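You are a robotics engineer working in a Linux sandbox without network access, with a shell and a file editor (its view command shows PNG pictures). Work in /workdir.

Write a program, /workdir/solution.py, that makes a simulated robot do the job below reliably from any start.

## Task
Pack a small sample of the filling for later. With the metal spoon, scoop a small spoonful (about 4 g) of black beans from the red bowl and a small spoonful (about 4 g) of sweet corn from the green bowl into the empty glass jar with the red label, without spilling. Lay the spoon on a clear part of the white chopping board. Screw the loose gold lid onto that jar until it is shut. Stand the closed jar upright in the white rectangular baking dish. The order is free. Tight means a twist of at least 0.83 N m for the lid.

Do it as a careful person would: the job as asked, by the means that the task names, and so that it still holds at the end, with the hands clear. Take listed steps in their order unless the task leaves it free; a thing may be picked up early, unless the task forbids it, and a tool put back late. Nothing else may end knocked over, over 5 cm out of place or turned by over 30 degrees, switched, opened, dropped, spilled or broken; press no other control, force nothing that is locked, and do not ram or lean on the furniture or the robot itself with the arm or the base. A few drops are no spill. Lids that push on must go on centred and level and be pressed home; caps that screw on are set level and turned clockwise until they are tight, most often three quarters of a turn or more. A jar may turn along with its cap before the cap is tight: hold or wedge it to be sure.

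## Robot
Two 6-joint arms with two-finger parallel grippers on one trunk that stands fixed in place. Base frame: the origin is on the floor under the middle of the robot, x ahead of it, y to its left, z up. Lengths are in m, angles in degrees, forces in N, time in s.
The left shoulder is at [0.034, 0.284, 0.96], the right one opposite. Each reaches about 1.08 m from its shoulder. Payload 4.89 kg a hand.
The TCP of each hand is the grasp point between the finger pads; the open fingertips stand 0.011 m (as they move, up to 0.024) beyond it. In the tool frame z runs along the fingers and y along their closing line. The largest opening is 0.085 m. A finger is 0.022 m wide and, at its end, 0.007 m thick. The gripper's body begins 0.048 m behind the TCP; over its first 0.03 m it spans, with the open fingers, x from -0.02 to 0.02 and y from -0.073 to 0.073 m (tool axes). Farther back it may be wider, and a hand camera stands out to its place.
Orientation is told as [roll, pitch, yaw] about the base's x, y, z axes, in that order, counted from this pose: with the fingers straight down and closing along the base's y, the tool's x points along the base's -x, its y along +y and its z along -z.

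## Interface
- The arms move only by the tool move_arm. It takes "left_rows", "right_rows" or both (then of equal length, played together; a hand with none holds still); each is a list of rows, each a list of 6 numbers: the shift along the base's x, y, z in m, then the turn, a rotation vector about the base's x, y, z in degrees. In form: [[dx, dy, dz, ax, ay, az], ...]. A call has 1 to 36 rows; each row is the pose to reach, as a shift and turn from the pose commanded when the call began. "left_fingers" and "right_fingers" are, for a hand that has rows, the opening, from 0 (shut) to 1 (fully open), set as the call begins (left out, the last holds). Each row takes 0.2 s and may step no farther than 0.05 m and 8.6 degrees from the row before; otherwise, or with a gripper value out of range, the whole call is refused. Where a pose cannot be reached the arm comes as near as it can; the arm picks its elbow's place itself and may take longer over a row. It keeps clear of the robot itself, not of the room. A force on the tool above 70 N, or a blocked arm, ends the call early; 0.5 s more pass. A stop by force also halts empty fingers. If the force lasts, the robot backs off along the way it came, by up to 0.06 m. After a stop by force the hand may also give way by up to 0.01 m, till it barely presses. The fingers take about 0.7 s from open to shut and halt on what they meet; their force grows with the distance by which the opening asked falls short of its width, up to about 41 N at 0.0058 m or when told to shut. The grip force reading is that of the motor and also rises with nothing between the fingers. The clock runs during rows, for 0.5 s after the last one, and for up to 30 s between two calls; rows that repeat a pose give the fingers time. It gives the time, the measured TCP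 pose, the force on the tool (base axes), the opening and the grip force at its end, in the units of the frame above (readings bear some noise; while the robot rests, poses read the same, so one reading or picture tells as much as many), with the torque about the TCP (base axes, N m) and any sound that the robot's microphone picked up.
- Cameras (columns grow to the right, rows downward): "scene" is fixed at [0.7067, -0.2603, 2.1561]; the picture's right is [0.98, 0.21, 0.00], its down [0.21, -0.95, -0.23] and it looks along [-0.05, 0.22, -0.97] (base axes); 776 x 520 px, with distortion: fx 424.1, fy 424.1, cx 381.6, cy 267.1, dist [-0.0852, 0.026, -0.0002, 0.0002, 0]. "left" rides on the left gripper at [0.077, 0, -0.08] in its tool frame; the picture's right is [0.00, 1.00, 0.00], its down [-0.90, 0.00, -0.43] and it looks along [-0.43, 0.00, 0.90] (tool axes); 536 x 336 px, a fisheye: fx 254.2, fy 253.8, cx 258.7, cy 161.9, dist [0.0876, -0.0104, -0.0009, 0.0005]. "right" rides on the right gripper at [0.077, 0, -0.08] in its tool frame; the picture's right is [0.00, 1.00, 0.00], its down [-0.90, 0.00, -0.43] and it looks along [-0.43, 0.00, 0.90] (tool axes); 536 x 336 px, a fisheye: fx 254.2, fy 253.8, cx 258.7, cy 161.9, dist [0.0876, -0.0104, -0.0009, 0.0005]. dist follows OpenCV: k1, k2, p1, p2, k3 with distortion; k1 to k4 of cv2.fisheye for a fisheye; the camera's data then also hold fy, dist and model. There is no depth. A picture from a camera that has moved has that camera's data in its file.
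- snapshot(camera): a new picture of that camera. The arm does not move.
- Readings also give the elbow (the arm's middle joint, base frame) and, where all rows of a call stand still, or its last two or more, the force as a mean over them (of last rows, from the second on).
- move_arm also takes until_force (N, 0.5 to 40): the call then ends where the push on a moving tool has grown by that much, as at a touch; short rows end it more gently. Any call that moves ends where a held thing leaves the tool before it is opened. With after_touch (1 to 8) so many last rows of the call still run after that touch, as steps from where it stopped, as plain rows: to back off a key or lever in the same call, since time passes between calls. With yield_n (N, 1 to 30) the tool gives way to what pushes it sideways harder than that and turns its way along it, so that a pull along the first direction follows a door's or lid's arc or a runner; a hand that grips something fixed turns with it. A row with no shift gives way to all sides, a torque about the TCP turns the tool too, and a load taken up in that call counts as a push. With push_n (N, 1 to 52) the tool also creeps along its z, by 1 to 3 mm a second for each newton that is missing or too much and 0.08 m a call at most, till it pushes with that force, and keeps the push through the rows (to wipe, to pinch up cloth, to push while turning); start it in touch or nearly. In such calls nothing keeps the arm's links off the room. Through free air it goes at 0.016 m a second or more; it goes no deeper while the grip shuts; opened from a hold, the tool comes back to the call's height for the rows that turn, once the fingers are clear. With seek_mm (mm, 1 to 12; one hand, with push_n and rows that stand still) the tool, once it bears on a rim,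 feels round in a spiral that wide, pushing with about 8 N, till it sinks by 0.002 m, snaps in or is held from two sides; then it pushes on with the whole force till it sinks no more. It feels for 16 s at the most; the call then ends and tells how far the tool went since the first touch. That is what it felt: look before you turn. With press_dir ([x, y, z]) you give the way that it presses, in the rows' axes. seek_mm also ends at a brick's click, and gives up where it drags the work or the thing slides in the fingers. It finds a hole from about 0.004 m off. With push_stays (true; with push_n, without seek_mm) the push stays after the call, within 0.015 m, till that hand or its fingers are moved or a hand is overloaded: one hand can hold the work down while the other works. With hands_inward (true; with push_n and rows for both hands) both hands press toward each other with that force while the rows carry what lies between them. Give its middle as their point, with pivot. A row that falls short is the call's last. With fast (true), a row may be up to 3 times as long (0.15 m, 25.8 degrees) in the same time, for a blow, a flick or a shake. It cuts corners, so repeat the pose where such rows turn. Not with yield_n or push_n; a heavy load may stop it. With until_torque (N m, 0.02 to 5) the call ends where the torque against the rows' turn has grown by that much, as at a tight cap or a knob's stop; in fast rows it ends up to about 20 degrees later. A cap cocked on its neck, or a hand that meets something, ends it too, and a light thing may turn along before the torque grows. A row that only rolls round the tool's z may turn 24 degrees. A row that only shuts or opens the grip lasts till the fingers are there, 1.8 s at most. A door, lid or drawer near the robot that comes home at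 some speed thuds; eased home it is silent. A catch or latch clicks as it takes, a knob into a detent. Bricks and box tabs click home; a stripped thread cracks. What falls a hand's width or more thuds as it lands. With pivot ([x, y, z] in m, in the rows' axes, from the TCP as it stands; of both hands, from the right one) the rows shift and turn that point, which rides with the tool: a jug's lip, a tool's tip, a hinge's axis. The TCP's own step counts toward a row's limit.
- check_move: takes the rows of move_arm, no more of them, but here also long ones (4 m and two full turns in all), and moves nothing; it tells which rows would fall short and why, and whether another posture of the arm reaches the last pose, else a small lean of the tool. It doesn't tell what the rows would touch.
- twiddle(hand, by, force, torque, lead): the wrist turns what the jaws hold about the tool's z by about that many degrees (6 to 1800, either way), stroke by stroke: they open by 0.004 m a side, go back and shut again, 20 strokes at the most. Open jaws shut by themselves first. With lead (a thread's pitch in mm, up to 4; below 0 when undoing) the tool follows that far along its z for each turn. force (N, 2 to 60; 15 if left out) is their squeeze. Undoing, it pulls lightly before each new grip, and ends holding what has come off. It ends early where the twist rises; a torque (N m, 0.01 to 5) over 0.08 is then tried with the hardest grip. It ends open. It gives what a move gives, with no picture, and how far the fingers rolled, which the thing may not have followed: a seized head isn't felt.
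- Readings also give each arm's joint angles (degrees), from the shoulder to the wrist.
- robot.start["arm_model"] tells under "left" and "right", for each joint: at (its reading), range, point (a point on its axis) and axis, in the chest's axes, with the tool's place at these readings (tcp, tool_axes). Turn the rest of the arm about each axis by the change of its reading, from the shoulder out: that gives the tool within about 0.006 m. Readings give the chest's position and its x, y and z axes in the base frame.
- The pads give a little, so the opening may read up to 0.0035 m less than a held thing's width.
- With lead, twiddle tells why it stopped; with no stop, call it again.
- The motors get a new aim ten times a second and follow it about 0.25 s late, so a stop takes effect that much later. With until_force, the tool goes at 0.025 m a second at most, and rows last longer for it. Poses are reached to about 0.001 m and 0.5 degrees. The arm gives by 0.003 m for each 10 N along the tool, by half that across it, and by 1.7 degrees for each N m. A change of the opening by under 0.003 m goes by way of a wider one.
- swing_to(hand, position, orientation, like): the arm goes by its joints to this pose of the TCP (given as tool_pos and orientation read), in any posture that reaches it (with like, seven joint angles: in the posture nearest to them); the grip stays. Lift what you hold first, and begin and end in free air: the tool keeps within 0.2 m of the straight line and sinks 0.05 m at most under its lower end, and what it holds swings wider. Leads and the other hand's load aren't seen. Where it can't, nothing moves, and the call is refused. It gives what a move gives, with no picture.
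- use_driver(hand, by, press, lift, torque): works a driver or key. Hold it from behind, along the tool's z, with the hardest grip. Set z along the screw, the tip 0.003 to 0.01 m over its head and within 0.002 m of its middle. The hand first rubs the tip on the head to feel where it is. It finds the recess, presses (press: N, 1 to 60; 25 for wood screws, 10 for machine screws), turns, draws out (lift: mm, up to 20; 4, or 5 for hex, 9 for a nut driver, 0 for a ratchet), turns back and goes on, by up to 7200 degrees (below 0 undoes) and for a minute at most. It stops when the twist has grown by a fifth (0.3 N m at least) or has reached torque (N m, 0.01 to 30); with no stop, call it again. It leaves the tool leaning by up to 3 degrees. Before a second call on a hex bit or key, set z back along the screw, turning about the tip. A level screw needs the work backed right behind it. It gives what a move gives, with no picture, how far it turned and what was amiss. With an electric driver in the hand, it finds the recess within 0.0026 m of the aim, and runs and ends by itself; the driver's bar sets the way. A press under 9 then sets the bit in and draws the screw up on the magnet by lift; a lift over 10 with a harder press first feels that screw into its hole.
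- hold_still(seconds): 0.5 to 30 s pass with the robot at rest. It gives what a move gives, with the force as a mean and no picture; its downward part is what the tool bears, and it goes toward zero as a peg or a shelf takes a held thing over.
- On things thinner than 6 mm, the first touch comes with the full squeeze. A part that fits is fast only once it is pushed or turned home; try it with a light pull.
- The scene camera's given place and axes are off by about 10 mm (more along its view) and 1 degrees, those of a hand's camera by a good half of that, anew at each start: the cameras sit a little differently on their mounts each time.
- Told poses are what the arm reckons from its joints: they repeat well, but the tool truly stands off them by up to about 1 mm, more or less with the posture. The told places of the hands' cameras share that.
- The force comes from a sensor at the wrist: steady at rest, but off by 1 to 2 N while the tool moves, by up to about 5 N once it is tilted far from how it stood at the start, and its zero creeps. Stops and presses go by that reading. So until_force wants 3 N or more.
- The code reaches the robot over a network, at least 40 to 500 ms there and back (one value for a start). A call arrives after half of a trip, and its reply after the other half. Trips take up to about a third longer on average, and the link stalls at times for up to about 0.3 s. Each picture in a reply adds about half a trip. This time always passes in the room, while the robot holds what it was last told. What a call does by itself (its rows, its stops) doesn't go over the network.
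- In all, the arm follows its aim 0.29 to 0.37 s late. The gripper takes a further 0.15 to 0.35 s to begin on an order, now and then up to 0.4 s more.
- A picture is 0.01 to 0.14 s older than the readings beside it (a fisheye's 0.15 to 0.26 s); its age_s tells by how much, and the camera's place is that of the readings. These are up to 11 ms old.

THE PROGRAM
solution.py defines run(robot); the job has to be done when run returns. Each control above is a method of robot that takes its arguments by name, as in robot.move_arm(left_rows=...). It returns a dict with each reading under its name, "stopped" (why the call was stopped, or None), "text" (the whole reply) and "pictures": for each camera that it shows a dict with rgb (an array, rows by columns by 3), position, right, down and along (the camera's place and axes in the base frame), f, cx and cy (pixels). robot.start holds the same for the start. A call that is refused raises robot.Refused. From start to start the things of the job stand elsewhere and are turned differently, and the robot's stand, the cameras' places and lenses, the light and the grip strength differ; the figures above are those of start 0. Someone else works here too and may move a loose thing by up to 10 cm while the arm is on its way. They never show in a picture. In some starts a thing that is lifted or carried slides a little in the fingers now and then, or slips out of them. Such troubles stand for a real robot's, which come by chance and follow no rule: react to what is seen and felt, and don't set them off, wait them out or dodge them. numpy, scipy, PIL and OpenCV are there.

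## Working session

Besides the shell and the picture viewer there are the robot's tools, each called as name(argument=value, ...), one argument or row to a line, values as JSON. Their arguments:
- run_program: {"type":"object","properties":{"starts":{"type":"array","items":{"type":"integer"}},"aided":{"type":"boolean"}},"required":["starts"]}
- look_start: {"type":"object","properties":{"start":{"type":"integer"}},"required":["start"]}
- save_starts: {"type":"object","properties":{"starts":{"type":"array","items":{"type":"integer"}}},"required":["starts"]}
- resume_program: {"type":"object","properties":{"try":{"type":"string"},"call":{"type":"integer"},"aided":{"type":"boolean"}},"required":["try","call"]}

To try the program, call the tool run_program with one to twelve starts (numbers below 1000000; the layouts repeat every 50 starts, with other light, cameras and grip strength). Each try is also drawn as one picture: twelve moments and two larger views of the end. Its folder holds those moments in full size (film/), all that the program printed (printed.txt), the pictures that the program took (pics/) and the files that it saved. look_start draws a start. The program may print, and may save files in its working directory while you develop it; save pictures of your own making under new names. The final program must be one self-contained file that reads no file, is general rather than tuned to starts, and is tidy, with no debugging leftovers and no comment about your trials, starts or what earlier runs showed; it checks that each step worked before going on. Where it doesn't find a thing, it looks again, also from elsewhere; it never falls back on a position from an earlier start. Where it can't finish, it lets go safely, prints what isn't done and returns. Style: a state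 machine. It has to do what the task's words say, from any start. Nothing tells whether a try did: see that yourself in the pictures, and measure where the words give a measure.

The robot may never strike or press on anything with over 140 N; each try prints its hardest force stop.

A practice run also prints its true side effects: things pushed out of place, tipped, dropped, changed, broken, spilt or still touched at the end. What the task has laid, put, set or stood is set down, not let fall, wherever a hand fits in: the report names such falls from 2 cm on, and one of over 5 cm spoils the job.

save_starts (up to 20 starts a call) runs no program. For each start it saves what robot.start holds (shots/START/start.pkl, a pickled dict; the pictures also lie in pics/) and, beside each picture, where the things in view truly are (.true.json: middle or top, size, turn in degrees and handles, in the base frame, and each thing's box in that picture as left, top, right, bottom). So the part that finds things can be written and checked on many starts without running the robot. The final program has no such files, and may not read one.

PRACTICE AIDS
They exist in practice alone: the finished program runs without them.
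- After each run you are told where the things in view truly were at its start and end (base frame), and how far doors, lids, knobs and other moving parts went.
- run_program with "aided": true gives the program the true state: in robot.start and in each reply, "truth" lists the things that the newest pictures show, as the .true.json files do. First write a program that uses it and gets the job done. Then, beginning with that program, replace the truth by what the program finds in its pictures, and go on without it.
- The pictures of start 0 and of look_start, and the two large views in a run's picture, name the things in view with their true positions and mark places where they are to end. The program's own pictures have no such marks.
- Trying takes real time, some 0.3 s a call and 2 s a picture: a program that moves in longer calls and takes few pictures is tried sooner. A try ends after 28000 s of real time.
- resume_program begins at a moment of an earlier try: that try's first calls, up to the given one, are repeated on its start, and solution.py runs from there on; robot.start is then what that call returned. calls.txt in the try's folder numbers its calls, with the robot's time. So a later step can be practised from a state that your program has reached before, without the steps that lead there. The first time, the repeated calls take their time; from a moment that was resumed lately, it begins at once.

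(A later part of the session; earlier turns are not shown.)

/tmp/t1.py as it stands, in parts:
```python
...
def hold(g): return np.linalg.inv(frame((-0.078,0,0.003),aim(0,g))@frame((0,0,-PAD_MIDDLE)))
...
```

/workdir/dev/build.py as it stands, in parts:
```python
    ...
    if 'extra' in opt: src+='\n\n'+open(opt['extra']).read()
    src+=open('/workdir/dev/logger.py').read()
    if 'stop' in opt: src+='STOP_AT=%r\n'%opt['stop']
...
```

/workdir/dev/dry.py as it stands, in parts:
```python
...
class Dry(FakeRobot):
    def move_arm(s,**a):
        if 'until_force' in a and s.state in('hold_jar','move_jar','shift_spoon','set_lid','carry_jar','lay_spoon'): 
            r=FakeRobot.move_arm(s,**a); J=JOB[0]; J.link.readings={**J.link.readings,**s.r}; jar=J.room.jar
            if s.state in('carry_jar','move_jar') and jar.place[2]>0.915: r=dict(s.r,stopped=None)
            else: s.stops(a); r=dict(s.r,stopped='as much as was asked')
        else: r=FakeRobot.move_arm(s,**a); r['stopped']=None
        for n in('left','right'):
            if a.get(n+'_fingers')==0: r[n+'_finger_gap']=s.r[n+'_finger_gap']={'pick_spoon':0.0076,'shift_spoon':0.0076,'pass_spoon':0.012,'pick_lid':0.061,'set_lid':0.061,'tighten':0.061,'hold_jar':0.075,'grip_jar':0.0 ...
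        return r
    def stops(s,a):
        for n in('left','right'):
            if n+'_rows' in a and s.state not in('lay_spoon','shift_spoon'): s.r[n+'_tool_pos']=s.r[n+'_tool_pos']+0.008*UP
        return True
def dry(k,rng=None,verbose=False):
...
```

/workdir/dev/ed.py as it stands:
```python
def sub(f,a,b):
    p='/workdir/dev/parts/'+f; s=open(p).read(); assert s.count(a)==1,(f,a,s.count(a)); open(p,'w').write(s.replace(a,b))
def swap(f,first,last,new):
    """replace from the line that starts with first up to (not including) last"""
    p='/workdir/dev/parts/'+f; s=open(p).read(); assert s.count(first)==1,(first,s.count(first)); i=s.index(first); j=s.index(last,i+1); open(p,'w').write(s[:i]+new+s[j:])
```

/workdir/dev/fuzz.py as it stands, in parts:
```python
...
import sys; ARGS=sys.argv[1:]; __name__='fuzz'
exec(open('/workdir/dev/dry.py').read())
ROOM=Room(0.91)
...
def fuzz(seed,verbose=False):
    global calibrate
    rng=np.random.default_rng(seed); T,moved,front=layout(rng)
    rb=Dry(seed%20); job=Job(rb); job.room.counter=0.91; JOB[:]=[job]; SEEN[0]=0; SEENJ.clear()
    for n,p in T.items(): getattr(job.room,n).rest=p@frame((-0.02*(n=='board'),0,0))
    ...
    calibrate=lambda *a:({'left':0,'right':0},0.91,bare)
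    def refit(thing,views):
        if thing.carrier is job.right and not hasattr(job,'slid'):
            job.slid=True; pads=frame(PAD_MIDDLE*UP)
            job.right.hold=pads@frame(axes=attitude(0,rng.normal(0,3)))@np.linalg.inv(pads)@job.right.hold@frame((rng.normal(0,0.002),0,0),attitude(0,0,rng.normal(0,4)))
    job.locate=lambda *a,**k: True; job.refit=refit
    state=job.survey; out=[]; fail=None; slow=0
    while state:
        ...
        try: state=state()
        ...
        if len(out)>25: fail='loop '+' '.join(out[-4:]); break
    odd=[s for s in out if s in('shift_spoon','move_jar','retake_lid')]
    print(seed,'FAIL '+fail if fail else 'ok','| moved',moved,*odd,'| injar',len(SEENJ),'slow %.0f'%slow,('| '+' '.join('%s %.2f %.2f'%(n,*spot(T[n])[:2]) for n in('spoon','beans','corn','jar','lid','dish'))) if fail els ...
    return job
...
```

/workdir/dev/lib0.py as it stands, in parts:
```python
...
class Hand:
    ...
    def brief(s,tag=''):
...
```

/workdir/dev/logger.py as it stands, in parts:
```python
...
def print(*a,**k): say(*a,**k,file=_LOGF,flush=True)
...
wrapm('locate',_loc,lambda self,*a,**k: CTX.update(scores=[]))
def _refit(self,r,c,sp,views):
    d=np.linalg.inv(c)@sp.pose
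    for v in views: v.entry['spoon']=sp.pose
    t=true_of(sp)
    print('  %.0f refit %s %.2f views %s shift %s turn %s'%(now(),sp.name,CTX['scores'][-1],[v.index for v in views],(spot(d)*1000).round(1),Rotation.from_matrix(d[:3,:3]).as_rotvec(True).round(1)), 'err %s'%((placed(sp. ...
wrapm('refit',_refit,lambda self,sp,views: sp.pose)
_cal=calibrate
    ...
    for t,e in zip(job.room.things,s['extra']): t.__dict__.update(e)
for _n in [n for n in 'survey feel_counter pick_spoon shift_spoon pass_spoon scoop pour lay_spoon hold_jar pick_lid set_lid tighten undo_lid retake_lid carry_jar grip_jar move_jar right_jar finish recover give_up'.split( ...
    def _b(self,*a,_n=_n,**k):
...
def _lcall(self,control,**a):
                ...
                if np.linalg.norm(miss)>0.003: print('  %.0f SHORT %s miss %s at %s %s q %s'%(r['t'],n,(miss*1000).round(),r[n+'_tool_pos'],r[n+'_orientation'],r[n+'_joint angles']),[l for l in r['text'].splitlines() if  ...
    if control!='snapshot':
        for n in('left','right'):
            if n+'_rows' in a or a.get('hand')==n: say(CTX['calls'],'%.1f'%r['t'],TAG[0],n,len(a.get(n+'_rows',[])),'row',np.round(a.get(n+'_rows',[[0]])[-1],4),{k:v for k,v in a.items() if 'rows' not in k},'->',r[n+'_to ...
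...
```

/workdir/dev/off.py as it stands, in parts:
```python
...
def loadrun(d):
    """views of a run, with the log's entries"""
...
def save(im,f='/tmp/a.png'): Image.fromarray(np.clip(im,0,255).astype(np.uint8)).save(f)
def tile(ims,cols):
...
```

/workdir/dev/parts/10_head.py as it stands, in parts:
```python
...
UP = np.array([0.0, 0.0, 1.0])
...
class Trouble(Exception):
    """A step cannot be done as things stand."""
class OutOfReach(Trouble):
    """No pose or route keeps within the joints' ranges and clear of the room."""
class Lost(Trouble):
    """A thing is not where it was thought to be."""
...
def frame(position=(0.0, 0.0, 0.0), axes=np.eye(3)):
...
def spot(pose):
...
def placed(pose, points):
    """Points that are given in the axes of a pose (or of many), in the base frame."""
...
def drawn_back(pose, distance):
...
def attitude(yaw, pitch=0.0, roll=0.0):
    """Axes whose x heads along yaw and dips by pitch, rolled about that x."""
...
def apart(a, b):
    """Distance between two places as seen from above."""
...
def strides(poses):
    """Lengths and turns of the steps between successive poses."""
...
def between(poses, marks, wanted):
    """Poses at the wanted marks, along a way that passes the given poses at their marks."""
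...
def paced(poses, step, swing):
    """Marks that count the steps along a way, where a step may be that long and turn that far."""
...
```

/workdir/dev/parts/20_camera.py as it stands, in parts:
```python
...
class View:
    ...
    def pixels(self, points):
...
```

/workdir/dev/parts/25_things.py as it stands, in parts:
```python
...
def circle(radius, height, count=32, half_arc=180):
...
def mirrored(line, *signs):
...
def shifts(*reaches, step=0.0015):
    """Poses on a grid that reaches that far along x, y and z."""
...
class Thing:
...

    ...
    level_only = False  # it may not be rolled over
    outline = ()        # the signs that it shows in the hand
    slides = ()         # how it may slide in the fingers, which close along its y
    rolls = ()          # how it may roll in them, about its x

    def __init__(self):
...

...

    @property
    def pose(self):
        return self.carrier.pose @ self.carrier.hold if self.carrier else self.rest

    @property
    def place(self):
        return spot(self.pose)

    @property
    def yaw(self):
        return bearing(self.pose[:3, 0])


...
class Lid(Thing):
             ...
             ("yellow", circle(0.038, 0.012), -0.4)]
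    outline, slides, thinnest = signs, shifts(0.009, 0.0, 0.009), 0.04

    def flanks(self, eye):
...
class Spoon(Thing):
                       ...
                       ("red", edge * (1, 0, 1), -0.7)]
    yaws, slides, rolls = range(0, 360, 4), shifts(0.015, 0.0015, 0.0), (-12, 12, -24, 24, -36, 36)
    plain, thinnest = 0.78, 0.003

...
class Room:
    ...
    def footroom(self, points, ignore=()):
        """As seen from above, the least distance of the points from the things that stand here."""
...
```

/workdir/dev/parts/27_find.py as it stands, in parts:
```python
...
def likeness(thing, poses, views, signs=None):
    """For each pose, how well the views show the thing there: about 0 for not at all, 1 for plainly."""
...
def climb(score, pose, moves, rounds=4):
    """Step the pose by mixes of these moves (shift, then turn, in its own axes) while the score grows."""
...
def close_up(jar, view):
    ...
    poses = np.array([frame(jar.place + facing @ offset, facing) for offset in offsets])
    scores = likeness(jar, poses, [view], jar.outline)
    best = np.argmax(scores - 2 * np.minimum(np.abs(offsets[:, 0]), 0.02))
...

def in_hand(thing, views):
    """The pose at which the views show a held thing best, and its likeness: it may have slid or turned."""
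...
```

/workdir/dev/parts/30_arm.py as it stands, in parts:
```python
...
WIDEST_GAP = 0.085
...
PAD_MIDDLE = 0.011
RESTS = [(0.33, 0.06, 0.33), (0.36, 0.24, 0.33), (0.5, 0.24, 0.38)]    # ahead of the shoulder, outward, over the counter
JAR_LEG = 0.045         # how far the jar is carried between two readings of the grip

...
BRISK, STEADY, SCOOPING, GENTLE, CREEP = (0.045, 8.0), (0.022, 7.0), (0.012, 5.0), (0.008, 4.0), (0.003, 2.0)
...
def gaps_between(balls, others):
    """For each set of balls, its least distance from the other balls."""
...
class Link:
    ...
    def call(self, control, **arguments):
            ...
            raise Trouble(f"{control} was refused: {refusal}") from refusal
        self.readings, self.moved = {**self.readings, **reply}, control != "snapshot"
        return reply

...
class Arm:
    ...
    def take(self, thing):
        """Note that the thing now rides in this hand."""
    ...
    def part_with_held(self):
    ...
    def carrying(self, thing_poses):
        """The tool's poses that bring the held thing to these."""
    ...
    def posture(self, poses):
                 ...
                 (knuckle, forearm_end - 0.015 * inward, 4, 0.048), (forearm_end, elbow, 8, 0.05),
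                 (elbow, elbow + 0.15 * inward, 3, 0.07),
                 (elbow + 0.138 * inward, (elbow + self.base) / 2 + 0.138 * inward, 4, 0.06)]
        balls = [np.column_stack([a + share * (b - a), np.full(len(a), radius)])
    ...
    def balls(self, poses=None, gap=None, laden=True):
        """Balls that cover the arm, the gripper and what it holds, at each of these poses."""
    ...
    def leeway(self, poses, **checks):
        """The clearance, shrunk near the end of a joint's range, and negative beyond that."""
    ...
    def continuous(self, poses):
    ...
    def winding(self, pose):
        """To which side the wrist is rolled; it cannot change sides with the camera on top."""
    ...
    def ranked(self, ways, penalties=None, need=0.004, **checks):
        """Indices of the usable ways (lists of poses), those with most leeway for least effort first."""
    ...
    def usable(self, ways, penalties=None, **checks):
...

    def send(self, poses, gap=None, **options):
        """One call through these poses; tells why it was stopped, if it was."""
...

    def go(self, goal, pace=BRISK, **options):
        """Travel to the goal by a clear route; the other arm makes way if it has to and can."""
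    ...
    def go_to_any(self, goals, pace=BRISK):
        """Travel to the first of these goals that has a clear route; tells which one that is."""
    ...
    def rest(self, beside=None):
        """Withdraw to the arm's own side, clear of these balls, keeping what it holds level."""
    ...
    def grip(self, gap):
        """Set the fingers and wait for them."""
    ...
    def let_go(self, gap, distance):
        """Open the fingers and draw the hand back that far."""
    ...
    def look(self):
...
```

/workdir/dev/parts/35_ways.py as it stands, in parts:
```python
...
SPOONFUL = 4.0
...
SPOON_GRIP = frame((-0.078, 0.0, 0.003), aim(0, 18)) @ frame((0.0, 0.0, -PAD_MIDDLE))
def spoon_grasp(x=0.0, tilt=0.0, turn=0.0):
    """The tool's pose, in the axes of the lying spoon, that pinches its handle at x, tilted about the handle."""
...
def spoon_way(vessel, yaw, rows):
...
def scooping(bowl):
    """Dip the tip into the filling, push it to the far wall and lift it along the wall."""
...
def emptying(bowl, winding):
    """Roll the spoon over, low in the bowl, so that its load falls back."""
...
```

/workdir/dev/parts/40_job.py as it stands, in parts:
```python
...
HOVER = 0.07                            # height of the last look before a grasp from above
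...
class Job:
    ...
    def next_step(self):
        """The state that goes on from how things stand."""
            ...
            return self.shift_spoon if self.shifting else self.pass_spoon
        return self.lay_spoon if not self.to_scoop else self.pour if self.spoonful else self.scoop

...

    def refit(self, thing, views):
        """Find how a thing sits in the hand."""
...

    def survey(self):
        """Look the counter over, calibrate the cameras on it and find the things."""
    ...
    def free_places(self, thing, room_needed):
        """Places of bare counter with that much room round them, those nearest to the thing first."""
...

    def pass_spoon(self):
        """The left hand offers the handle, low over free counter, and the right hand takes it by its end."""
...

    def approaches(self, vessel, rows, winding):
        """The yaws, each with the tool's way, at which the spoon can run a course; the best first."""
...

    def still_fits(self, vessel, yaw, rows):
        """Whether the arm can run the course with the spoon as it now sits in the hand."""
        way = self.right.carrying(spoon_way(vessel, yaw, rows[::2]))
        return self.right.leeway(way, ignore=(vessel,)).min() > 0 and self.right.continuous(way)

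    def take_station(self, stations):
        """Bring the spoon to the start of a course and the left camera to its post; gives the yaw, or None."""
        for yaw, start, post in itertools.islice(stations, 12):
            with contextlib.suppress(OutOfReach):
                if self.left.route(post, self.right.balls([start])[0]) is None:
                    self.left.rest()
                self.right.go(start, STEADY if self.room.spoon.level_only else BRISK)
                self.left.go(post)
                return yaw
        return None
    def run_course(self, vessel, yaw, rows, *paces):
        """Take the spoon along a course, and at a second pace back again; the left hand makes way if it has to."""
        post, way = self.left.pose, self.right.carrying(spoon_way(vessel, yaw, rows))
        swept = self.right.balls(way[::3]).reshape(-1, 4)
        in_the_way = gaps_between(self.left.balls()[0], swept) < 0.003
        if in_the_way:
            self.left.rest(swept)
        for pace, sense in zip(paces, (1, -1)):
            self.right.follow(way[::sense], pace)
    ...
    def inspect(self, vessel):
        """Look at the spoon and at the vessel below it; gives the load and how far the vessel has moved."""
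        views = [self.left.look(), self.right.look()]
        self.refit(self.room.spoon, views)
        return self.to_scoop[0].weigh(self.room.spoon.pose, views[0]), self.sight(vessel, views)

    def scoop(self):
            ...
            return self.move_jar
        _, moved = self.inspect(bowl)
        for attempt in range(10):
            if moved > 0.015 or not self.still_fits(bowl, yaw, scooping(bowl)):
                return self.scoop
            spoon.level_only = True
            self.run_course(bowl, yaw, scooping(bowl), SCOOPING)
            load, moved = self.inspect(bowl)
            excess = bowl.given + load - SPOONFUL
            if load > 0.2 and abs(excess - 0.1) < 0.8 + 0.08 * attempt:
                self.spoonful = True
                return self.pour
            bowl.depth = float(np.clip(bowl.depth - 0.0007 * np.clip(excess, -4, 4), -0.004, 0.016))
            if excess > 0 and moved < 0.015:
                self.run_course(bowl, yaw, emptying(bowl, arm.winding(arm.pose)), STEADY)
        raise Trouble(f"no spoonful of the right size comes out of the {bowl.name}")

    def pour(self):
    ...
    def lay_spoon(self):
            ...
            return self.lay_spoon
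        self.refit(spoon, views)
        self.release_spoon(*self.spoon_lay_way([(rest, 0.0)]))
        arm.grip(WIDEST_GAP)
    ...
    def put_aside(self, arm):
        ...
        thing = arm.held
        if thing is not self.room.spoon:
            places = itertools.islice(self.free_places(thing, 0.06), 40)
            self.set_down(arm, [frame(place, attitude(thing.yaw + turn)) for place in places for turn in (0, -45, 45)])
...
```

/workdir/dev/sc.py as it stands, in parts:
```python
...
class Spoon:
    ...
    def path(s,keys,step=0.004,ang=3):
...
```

```bash
cd /workdir; grep -n "outline\|slides\|\.rolls\|thinnest" dev/parts/*.py | cut -c1-150; cat > /tmp/e.py <<'E'
exec(open('/workdir/dev/ed.py').read())
A='30_arm.py'; J='40_job.py'; T='25_things.py'; F='27_find.py'
sub(T,'''    outline = ()        # the signs that it shows in the hand
    slides = ()         # how it may slide in the fingers, which close along its y
    rolls = ()          # how it may roll in them, about its x
''','')
sub(T,'''    outline, slides, thinnest = signs, shifts(0.009, 0.0, 0.009), 0.04
''','''    thinnest = 0.04
''')
sub(T,'''    yaws, slides, rolls = range(0, 360, 4), shifts(0.015, 0.0015, 0.0), (-12, 12, -24, 24, -36, 36)
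    plain, thinnest = 0.78, 0.003''','''    yaws, plain, thinnest = range(0, 360, 4), 0.78, 0.0012''')
sub(F,'''    scores = likeness(jar, poses, [view], jar.outline)''','''    scores = likeness(jar, poses, [view], ())''')
p='/workdir/dev/parts/'+F; s=open(p).read(); s=s[:s.index('def in_hand(')]+'''def in_hand(spoon, views, rolls=()):
    """The pose at which the views show the held spoon best, and its likeness.

    It may have slid or pitched between the pads; it is also tried with these rolls about its handle.
    """
    def score(poses):
        return likeness(spoon, poses, views, spoon.outline)

    pads = spoon.carrier.pose @ frame(PAD_MIDDLE * UP)
    pitched = np.array([pads @ frame(axes=attitude(0, pitch)) @ np.linalg.inv(pads) for pitch in np.arange(-24, 24.1, 1.2)])
    pivot = frame(spot(pads), spoon.pose[:3, :3])
    moves = np.diag([0.001, 0.0007, 0.001, 3.0, 0.7, 0.5])[[0, 1, 2, 3, 4, 5] if len(rolls) else [0, 1, 2, 4, 5]]
    starts = []
    for roll in (0, *rolls):
        rolled = pivot @ frame(axes=attitude(0, 0, roll)) @ np.linalg.inv(pivot) @ spoon.pose
        guesses = (pitched[:, None] @ rolled @ shifts(0.015, 0.0015, 0.0)).reshape(-1, 4, 4)
        starts.append(guesses[score(guesses).argmax()])
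    likeliest = np.argsort(-score(np.array(starts)))[:4]
    return max((climb(score, starts[k], moves, rounds=2) for k in likeliest), key=lambda fit: fit[1])
'''; open(p,'w').write(s)
E
python3 /tmp/e.py; cat > /tmp/t62.py <<'E'
import sys; sys.path.insert(0,'/workdir/dev')
exec(open('/workdir/dev/off.py').read())
class C: pass
for d in sys.argv[1:]:
    vs,log=loadrun(d)
    for a,b in zip(vs,vs[1:]):
        if a.hand=='left' and 'spoon' in a.log and a.log['left']['held']=='spoon':
            sp=Spoon(); c=C(); c.pose,c.hold=a.log['left']['pose'],a.log['left']['hold']; sp.carrier=c
            P,s=in_hand(sp,[a,b]); D=np.linalg.inv(sp.pose)@P
            t=[t for t in a.log.get('truth') or [] if t['name']=='spoon']
            end=(np.linalg.inv(sp.pose)@P@[-0.078,0,0.003,1])[:3]-[-0.078,0,0.003]
            print(d[5:],'%.2f'%s,'L %.2f R %.2f'%tuple(likeness(sp,P[None],[v],sp.outline)[0] for v in (a,b)),(spot(D)*1000).round(1),Rotation.from_matrix(D[:3,:3]).as_rotvec(True).round(1),'end',(end*1000).round(1),*(((t[0]['centre']-placed(Q,[(0,0,0.009)])[0])@P[:3,:3]*1000).round(1) for Q in (sp.pose,P) if t))
E
export OMP_NUM_THREADS=1; python3 /tmp/t62.py runs/02[01]_* runs/024_* > /tmp/o1 & python3 /tmp/t62.py runs/023_* runs/025_*; wait; cat /tmp/o1
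```

```text
dev/parts/25_things.py:42:    thinnest = 0.0      # a grip narrower than this has lost it
dev/parts/25_things.py:44:    outline = ()        # the signs that it shows in the hand
dev/parts/25_things.py:45:    slides = ()         # how it may slide in the fingers, which close along its y
dev/parts/25_things.py:109:    plain, thinnest, level_only = 0.6, 0.045, True
dev/parts/25_things.py:126:    outline, slides, thinnest = signs, shifts(0.009, 0.0, 0.009), 0.04
dev/parts/25_things.py:147:    outline = [("edge", strokes(*mirrored(edge[8:], (1, -1, 1)), longest=0.005), 0.9),
dev/parts/25_things.py:150:    signs = outline + [("grey", hollow, 0.2), ("white", hollow, -0.3), ("grey", edge[2:8] * (1, 0, 1), 0.15),
dev/parts/25_things.py:153:    yaws, slides, rolls = range(0, 360, 4), shifts(0.015, 0.0015, 0.0), (-12, 12, -24, 24, -36, 36)
dev/parts/25_things.py:154:    plain, thinnest = 0.78, 0.003
dev/parts/27_find.py:114:    scores = likeness(jar, poses, [view], jar.outline)
dev/parts/27_find.py:128:        return likeness(thing, poses, views, thing.outline)
dev/parts/27_find.py:133:    moves = np.diag([0.001, 0.0007, 0.001, 3.0, 0.7, 0.5])[[0, 1, 2, 3, 4, 5] if thing.rolls else [0, 1, 2, 4]]
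dev/parts/27_find.py:135:    for roll in (0, *thing.rolls):
dev/parts/27_find.py:137:        guesses = (pitched[:, None] @ rolled @ thing.slides).reshape(-1, 4, 4)
dev/parts/30_arm.py:272:        if self.held and self.gap < self.held.thinnest:
dev/parts/35_ways.py:82:    outline = np.concatenate(mirrored(Spoon.edge, (1, -1, 1)))
dev/parts/35_ways.py:85:        margin = ndimage.map_coordinates(free, chart.cell(placed(pose, outline)).T, order=0).min()
023_start105 0.96 L 0.69 R 0.50 [-0.3 -1.1  0.5] [-0.   0.9 -0.2] end [-0.3 -0.8  1.7] [0.  0.8 0.3] [ 0.2  1.9 -0.2]
023_start51 1.02 L 0.71 R 0.52 [-0.3 -1.2 -0.5] [-0.   3.7 -0.2] end [ 0.1 -0.8  4.6] [-0.2  0.4 -0.3] [-0.5  1.6  0.3]
023_start53 0.93 L 0.66 R 0.56 [-1.2 -1.8 -1.2] [ 0.1 -0.8 -1.2] end [-1.2 -0.1 -2.2] [-2.1 -0.2  0.6] [-0.8  1.7  1.8]
023_start55 0.95 L 0.70 R 0.51 [ 0.2  0.5 -2. ] [ 0.  -1.3  1.5] end [ 0.2 -1.6 -3.7] [-2.4  0.9 -0.3] [-2.4  0.5  1.7]
023_start56 1.00 L 0.69 R 0.52 [ 0.7 -1.8 -0. ] [-0.   0.2 -0.2] end [ 0.7 -1.5  0.2] [0.2 0.2 0.5] [-0.5  2.   0.5]
023_start59 0.97 L 0.69 R 0.52 [-1.7 -0.3 -1.9] [ 0.   0.3 -0. ] end [-1.7 -0.3 -1.5] [-2.5  0.6 -0.8] [-0.8  1.   1.2]
025_start110 0.91 L 0.62 R 0.49 [ 0.2 -1.  -3. ] [ 0.  -1.3  1. ] end [ 0.1 -2.4 -4.7]
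025_start110 0.84 L 0.63 R 0.41 [ 0.6 -1.   0.9] [0.  3.2 0.5] end [ 0.8 -1.7  5.3]
025_start58 0.90 L 0.66 R 0.54 [ 1.2 -0.4 -2. ] [ 0.  -1.9 -0.2] end [ 1.1 -0.  -4.7]
025_start64 0.54 L 0.38 R 0.41 [11.4  0.7  3.4] [ -0.  -10.1   0.5] end [ 12.1   0.  -10.3]
025_start69 0.85 L 0.64 R 0.36 [ 0.5  0.5 -2.9] [-0.  10.6  0. ] end [ 2.4  0.5 11.5]
020_start51 0.96 L 0.67 R 0.48 [-0.  -1.9 -2. ] [ 0.  -1.4  0.5] end [-0.1 -2.5 -3.9] [-1.3  0.4  0.7] [-1.1  2.3  2.7]
020_start52 0.88 L 0.60 R 0.53 [-1.8 -0.8 -0.5] [-0.   0.5 -0.5] end [-1.8 -0.1  0.2] [-2.6  0.8 -0.6] [-0.9  1.6 -0.1]
021_start54 0.92 L 0.67 R 0.53 [ 1.1 -0.4  1.5] [-0.  -1.   0.7] end [ 1.  -1.4  0.2] [-1.7  1.2  0.5] [-2.7  1.6 -1. ]
021_start55 0.94 L 0.67 R 0.49 [ 0.4 -0.  -4. ] [-0.  -3.6 -0.7] end [ 0.4  1.  -8.8] [-2.6 -0.3  0.1] [-2.2 -0.3  4.1]
021_start57 0.94 L 0.71 R 0.47 [ 0.2 -1.4 -2. ] [ 0.  -0.9  0.7] end [ 0.1 -2.4 -3.2] [-0.8 -0.3  0.2] [-0.8  1.1  2.2]
021_start63 0.95 L 0.68 R 0.49 [ 0.1  0.7 -2.1] [-0.   2.3 -0.5] end [0.3 1.4 1.1] [-0.9 -0.2 -0.6] [-1.4 -0.9  1.5]
024_start58 0.91 L 0.67 R 0.54 [ 0.7 -0.3 -1.5] [ 0.  -1.6 -0.3] end [ 0.6 -0.  -3.7] [-1.8  0.2  0.6] [-2.2  0.6  2.2]
024_start60 0.54 L 0.38 R 0.55 [ 9.9 -1.5  1.5] [ 0.  -9.2 -0.2] end [ 10.4  -1.2 -11.1] [-1.5  0.7  0.8] [-10.    2.2   0.8]
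024_start61 0.94 L 0.68 R 0.47 [ 0.2  0.2 -2.5] [-0.  -1.3 -1.7] end [ 0.2  2.6 -4.2] [-0.8  0.3 -0.5] [-0.8  0.   2. ]
```

```bash
cd /workdir; cat > /tmp/t63.py <<'E'
import sys; sys.path.insert(0,'/workdir/dev')
exec(open('/workdir/dev/off.py').read())
class C: pass
ims=[]
for d in sys.argv[1:]:
    vs,log=loadrun(d)
    for a,b in zip(vs,vs[1:]):
        if a.hand=='left' and 'spoon' in a.log and a.log['left']['held']=='spoon':
            sp=Spoon(); c=C(); c.pose,c.hold=a.log['left']['pose'],a.log['left']['hold']; sp.carrier=c
            P,s=in_hand(sp,[a,b]); Q,s2=climb(lambda p:likeness(sp,p,[a,b],sp.outline),sp.pose,np.diag([0.001,0.0007,0.001,3.0,0.7,0.5])[[0,1,2,4,5]],2); print(d,s,s2,a.log['left']['gap'])
            for v in (a,b):
                im=cv2.resize(v.rgb,None,fx=2,fy=2,interpolation=cv2.INTER_CUBIC)
                for X,col in((sp.pose,(0,255,0)),(P,(255,0,255))):
                    for p in v.pixels(placed(X,np.concatenate(mirrored(Spoon.edge,(1,-1,1))))): cv2.circle(im,tuple(np.round(p*2+.5).astype(int)),1,col,-1)
                ims.append(im[:,400:660])
save(tile(ims,6))
E
python3 /tmp/t63.py runs/025_start64 runs/024_start60 runs/025_start69
```

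```text
runs/025_start64 0.5424323702935224 0.7975218776688564 0.0076
runs/024_start60 0.5404366676732961 0.7353416826312328 0.0076
runs/025_start69 0.8505412494475961 0.9435023880257203 0.0075
```

View /tmp/a.png

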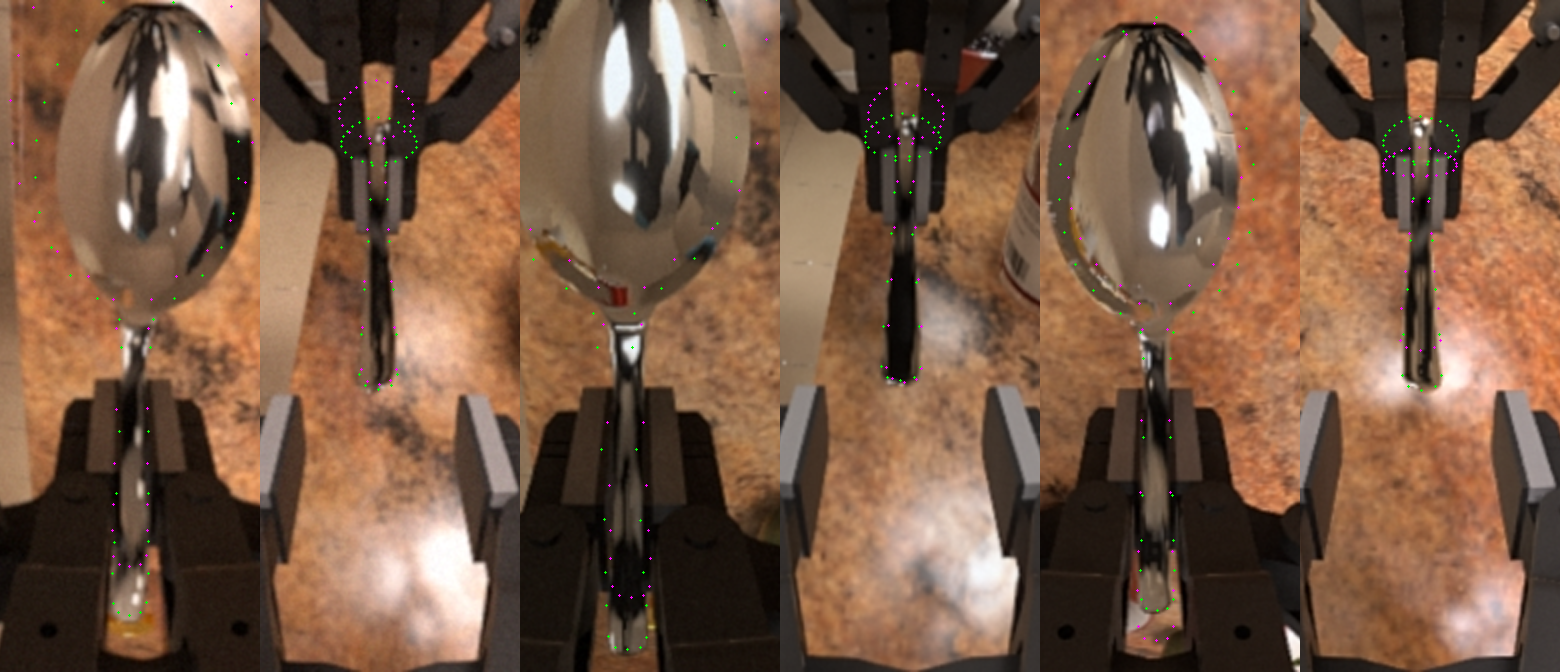

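```bash
cd /workdir; cat > /tmp/e.py <<'E'
exec(open('/workdir/dev/ed.py').read())
A='30_arm.py'; J='40_job.py'; T='25_things.py'; F='27_find.py'
sub(F,'''shifts(0.015, 0.0015, 0.0)).reshape''','''shifts(0.015, 0.003, 0.0)).reshape''')
sub(F,'''    likeliest = np.argsort(-score(np.array(starts)))[:4]
    return max((climb(score, starts[k], moves, rounds=2) for k in likeliest), key=lambda fit: fit[1])''','''    likeliest = [starts[k] for k in np.argsort(-score(np.array(starts)))[:3]]
    return max((climb(score, start, moves, rounds=2) for start in (spoon.pose, *likeliest)), key=lambda fit: fit[1])''')
sub(A,'''                 (elbow, elbow + 0.15 * inward, 3, 0.07),
                 (elbow + 0.138 * inward, (elbow + self.base) / 2 + 0.138 * inward, 4, 0.06)]''','''                 (elbow, elbow + 0.15 * inward, 3, 0.095),
                 (elbow + 0.138 * inward, (elbow + self.base) / 2 + 0.138 * inward, 4, 0.08)]''')
sub(A,'''    @property
    def cramped(self):''','''    @property
    def spoon_roll(self):
        """How far the held spoon has rolled about its handle, from lying square between the pads."""
        return float(np.degrees(np.arctan2(self.hold[1, 2], -self.hold[1, 1])))

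    @property
    def askew(self):
        """The spoon has turned over between the pads, or is on its way to."""
        return self.gap < FLATWISE or abs(self.spoon_roll) > 15

    @property
    def cramped(self):''')
sub(A,'''JAR_LEG = 0.045 ''','''FLATWISE = 0.0055       # a grip narrower than this has the spoon's handle by its faces, not by its edges
JAR_LEG = 0.045 ''')
swap(A,'''    def send(self''','''    def go(self''','''    def rows(self, poses):
        """The arguments of a call that goes through these poses."""
        turns = Rotation.from_matrix(poses[:, :3, :3] @ self.pose[:3, :3].T).as_rotvec(degrees=True)
        return {f"{self.name}_rows": np.hstack([spot(poses) - spot(self.pose), turns]).tolist()}

    def would_reach(self, poses):
        """Ask the robot whether it can go through these poses."""
        return f"{self.name} hand would fall short" not in self.link.call("check_move", **self.rows(poses))

    def send(self, poses, gap=None, **options):
        """One call through these poses; tells why it was stopped, if it was."""
        sagged = self.sagging
        if gap is not None:
            options[f"{self.name}_fingers"] = float(gap / WIDEST_GAP)
        stopped = self.link.call("move_arm", **self.rows(poses), **options)["stopped"]
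        if self.held and self.gap < self.held.thinnest:
            thing = self.held
            self.part_with_held()
            raise Lost(thing, f"has left the {self.name} hand")
        if self.sagging and not sagged:
            raise Trouble(f"the jar has slid down in the {self.name} hand")
        return stopped

    def follow(self, way, pace=BRISK, **options):
        """Go through the poses, easing in and out; tells whether a touch or a twist ended the move."""
        way, self.aimed = np.concatenate([[self.pose], way]), way[-1]
        marks = paced(way, *pace)
        calls = max(marks[-1] / 31, strides(way)[0].sum() / JAR_LEG if self.held is self.room.jar else 0.0)
        legs = np.linspace(0, marks[-1], int(np.ceil(calls)) + 1)
        for begin, end in zip(legs, legs[1:]):
            rows = np.arange(int(np.ceil(end - begin)) + 2)
            speeds = np.minimum(1, np.minimum(rows + 1, len(rows) - rows) / 3)
            speeds = speeds if speeds.sum() >= end - begin else np.ones(len(rows))
            poses = between(way, marks, begin + (end - begin) * np.cumsum(speeds) / speeds.sum())
            stopped = self.send(poses, **options)
            if stopped and "asked" in stopped:
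                return True
            if stopped:
                raise Trouble(f"the {self.name} arm was stopped: {stopped}")
            if np.linalg.norm(spot(self.pose) - spot(poses[-1])) > 0.009:
                self.shunned.append(poses[-1])
                raise OutOfReach(f"the {self.name} arm fell short of its goal")
        return False

''')
sub(A,'''        self.readings, self.moved = {**self.readings, **reply}, control != "snapshot"
''','''        self.readings = {**self.readings, **reply}
        self.moved = control != "snapshot" and (self.moved or control != "check_move")
''')
swap(J,'''    def refit(self''','''    def survey(''','''    def refit(self, views):
        """Find how the spoon sits in the hand; by its neck, the left hand holds it square."""
        spoon, arm = self.room.spoon, self.room.spoon.carrier
        rolls = np.array([-100, -90, -80, 80, 90, 100] if arm.gap < FLATWISE else range(-36, 37, 12)) - arm.spoon_roll
        pose, score = in_hand(spoon, views, rolls if arm is self.right or arm.askew else ())
        if score < 0.5:
            raise Trouble("the spoon is not to be seen in the hand")
        arm.hold = np.linalg.inv(arm.pose) @ pose

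''')
swap(J,'''    def pass_spoon(self''','''    def approaches(''','''    def hand_over(self, giver, grasp, widths):
        """One hand offers the spoon, low over free counter, and the other takes it in this grasp."""
        room, spoon, taker = self.room, self.room.spoon, giver.partner
        offers = [frame((x, y, room.counter + height), attitude(yaw, 15)) for height in (0.1, 0.16, 0.22)
                  for x in (0.55, 0.62, 0.69) for y in (0.0, 0.1, 0.2, 0.3, 0.4, 0.5) for yaw in (70, 95)]
        offers = [offers[k] for k in giver.ranked([[giver.carrying(offer)] for offer in offers], need=0.02)]
        risks = [0.1 * offer[2, 3] + 0.01 * apart(spot(offer), spoon.place)
                 - 0.3 * min(room.footroom(placed(offer, Spoon.edge)), 0.05) for offer in offers]
        ways = taker.usable([[drawn_back(offer @ grasp, 0.05), offer @ grasp] for offer in offers], risks, need=0.015, gap=0.04)
        giver.go_to_any([giver.carrying(grip @ np.linalg.inv(grasp)) for _, grip in ways], STEADY if spoon.level_only else BRISK)
        taker.go(drawn_back(spoon.pose @ grasp, 0.05), gap=0.04)
        self.refit([giver.look(), taker.look()])
        taker.follow([drawn_back(spoon.pose @ grasp, 0.04), spoon.pose @ grasp], (0.012, 4.0))
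        taker.grip(0.0)
        if not widths[0] < taker.gap < widths[1]:
            raise Trouble(f"the {taker.name} hand has missed the spoon's handle")
        taker.take(spoon)
        giver.let_go(WIDEST_GAP, HOVER)

    def pass_spoon(self):
        """The right hand takes the spoon by the end of its handle."""
        self.hand_over(self.left, SPOON_GRIP, (0.007, 0.016))
        return self.next_step()

    def pass_back(self):
        """The spoon sits askew: the left hand takes it by its neck, so that the right hand can grip it anew."""
        self.hand_over(self.right, spoon_grasp(), (0.004, 0.013))
        return self.next_step()

''')
sub(J,'''        return self.lay_spoon if not self.to_scoop else self.pour if self.spoonful else self.scoop''','''        if self.spoonful:
            return self.pour
        return self.pass_back if self.right.askew else self.scoop if self.to_scoop else self.lay_spoon''')
sub(J,'''        self.refit(self.room.spoon, views)
''','''        self.refit(views)
''')
sub(J,'''        self.refit(spoon, views)
''','''        self.refit(views)
        if arm.askew:
            return self.pass_back
''')
swap(J,'''    def still_fits(''','''    def take_station(''','''    def still_fits(self, vessel, yaw, rows):
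        """Whether the arm can run the course with the spoon as it now sits in the hand."""
        arm = self.right
        way = arm.carrying(spoon_way(vessel, yaw, rows[::2]))
        if arm.leeway(way, ignore=(vessel,)).min() > 0 and arm.continuous(way):
            if self.left_in_the_way(way) or arm.would_reach(way[:36]):
                return True
            arm.shunned += list(way[::3])
        return False

    def left_in_the_way(self, way):
        return gaps_between(self.left.balls()[0], self.right.balls(way).reshape(-1, 4)) < 0.003

''')
sub(J,'''        swept = self.right.balls(way[::3]).reshape(-1, 4)
        in_the_way = gaps_between(self.left.balls()[0], swept) < 0.003
        if in_the_way:
            self.left.rest(swept)
''','''        in_the_way = self.left_in_the_way(way[::2])
        if in_the_way:
            self.left.rest(self.right.balls(way[::3]).reshape(-1, 4))
''')
swap(J,'''        _, moved = self.inspect(bowl)''','''        raise Trouble(f"no spoonful''','''        _, moved = self.inspect(bowl)
        for attempt in range(10):
            if moved > 0.015 or arm.askew or not self.still_fits(bowl, yaw, scooping(bowl)):
                return self.next_step()
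            spoon.level_only = True
            self.run_course(bowl, yaw, scooping(bowl), SCOOPING)
            load, moved = self.inspect(bowl)
            excess = bowl.given + load - SPOONFUL
            if load > 0.2 and abs(excess - 0.1) < 0.8 + 0.08 * attempt and not arm.askew:
                self.spoonful = True
                return self.pour
            bowl.depth = float(np.clip(bowl.depth - 0.0007 * np.clip(excess, -4, 4), -0.004, 0.016))
            if (excess > 0 or arm.askew) and moved < 0.015 and arm.gap > FLATWISE:
                self.run_course(bowl, yaw, emptying(bowl, arm.winding(arm.pose)), STEADY)
                spoon.level_only = False
''')
sub(J,'''        if thing is not self.room.spoon:
            places = itertools.islice(self.free_places(thing, 0.06), 40)''','''        if thing is self.room.spoon and arm is self.right and not self.shifting and arm.askew:
            self.pass_back()
            arm = self.left
        if thing is not self.room.spoon:
            places = itertools.islice(self.free_places(thing, 0.06), 40)''')
s=open('/workdir/dev/logger.py').read()
s=s.replace("def _refit(self,r,c,sp,views):\n","def _refit(self,r,c,views):\n    sp=self.room.spoon\n").replace("lambda self,sp,views: sp.pose)","lambda self,views: CTX.update(scores=[]) or self.room.spoon.pose)")
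s=s.replace("sp.name,CTX['scores'][-1],","'roll %.0f'%sp.carrier.spoon_roll,max(CTX['scores']),").replace("pass_spoon scoop","pass_spoon pass_back scoop")
s=s.replace("    if control!='snapshot':\n","    if control=='check_move':\n        if 'short' in r['text'] or not CTX.get('chk'): CTX['chk']=1; print('  CHECK',r['text'][:300],list(r))\n        return r\n    if control!='snapshot':\n")
s=s.replace("SHORT|","SHORT|CHECK|")
open('/workdir/dev/logger.py','w').write(s)
s=open('/workdir/dev/brief.sh').read().replace("SHORT|","SHORT|CHECK|"); open('/workdir/dev/brief.sh','w').write(s)
s=open('/workdir/dev/fuzz.py').read().replace("def refit(thing,views):\n        if thing.carrier","def refit(views):\n        if job.room.spoon.carrier").replace("('shift_spoon','move_jar','retake_lid')","('shift_spoon','move_jar','retake_lid','pass_back')").replace("rng.normal(0,4)","rng.normal(0,9)"); open('/workdir/dev/fuzz.py','w').write(s)
s=open('/workdir/dev/dry.py').read().replace("'pass_spoon':0.012,","'pass_spoon':0.012,'pass_back':0.0076,").replace("    def stops(s,a):","    def check_move(s,**a): return {}\n    def stops(s,a):"); open('/workdir/dev/dry.py','w').write(s)
E
python3 /tmp/e.py; export OMP_NUM_THREADS=1; python3 /tmp/t62.py runs/025_* runs/024_start60 & python3 dev/fuzz.py range 0 14 1; wait
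```

```text
0 ok | moved lid | injar 2 slow 1 
025_start110 0.93 L 0.65 R 0.47 [ 0.  -1.  -4.5] [ 0.  -2.8  1. ] end [-0.  -2.4 -8.3]
025_start110 0.94 L 0.66 R 0.51 [ 0.5 -1.  -2.5] [ 0.  -0.3  0.5] end [ 0.5 -1.7 -3. ]
025_start58 0.90 L 0.67 R 0.54 [ 1.  -0.4 -2. ] [ 0.  -1.7 -0.2] end [ 1.  -0.  -4.4]
025_start64 0.80 L 0.63 R 0.32 [-0.5 -1.4 -3. ] [-0.   0.  -1.7] end [-0.5  1.  -3. ]
025_start69 0.94 L 0.69 R 0.48 [ 0.5  1.4 -0.5] [0.  1.1 1. ] end [0.6 0.1 0.9]
024_start60 0.74 L 0.53 R 0.51 [-1.  -1.4 -1. ] [ 0.  -0.3 -1. ] end [-1.  -0.  -1.5] [-1.6  0.7  0.5] [-0.5  2.1  1.6]
1 ok | moved lid pass_back | injar 2 slow 1 
2 ok | moved None | injar 2 slow 2 
3 ok | moved None | injar 2 slow 1 
4 ok | moved None | injar 2 slow 1 
5 ok | moved jar | injar 2 slow 1 
6 ok | moved None move_jar | injar 2 slow 2 
7 ok | moved jar | injar 2 slow 2 
8 ok | moved None move_jar | injar 2 slow 2 
9 ok | moved None | injar 2 slow 2 
10 ok | moved None | injar 2 slow 1 
11 ok | moved None | injar 2 slow 1 
12 ok | moved corn | injar 2 slow 1 
13 ok | moved jar move_jar | injar 2 slow 10 
```

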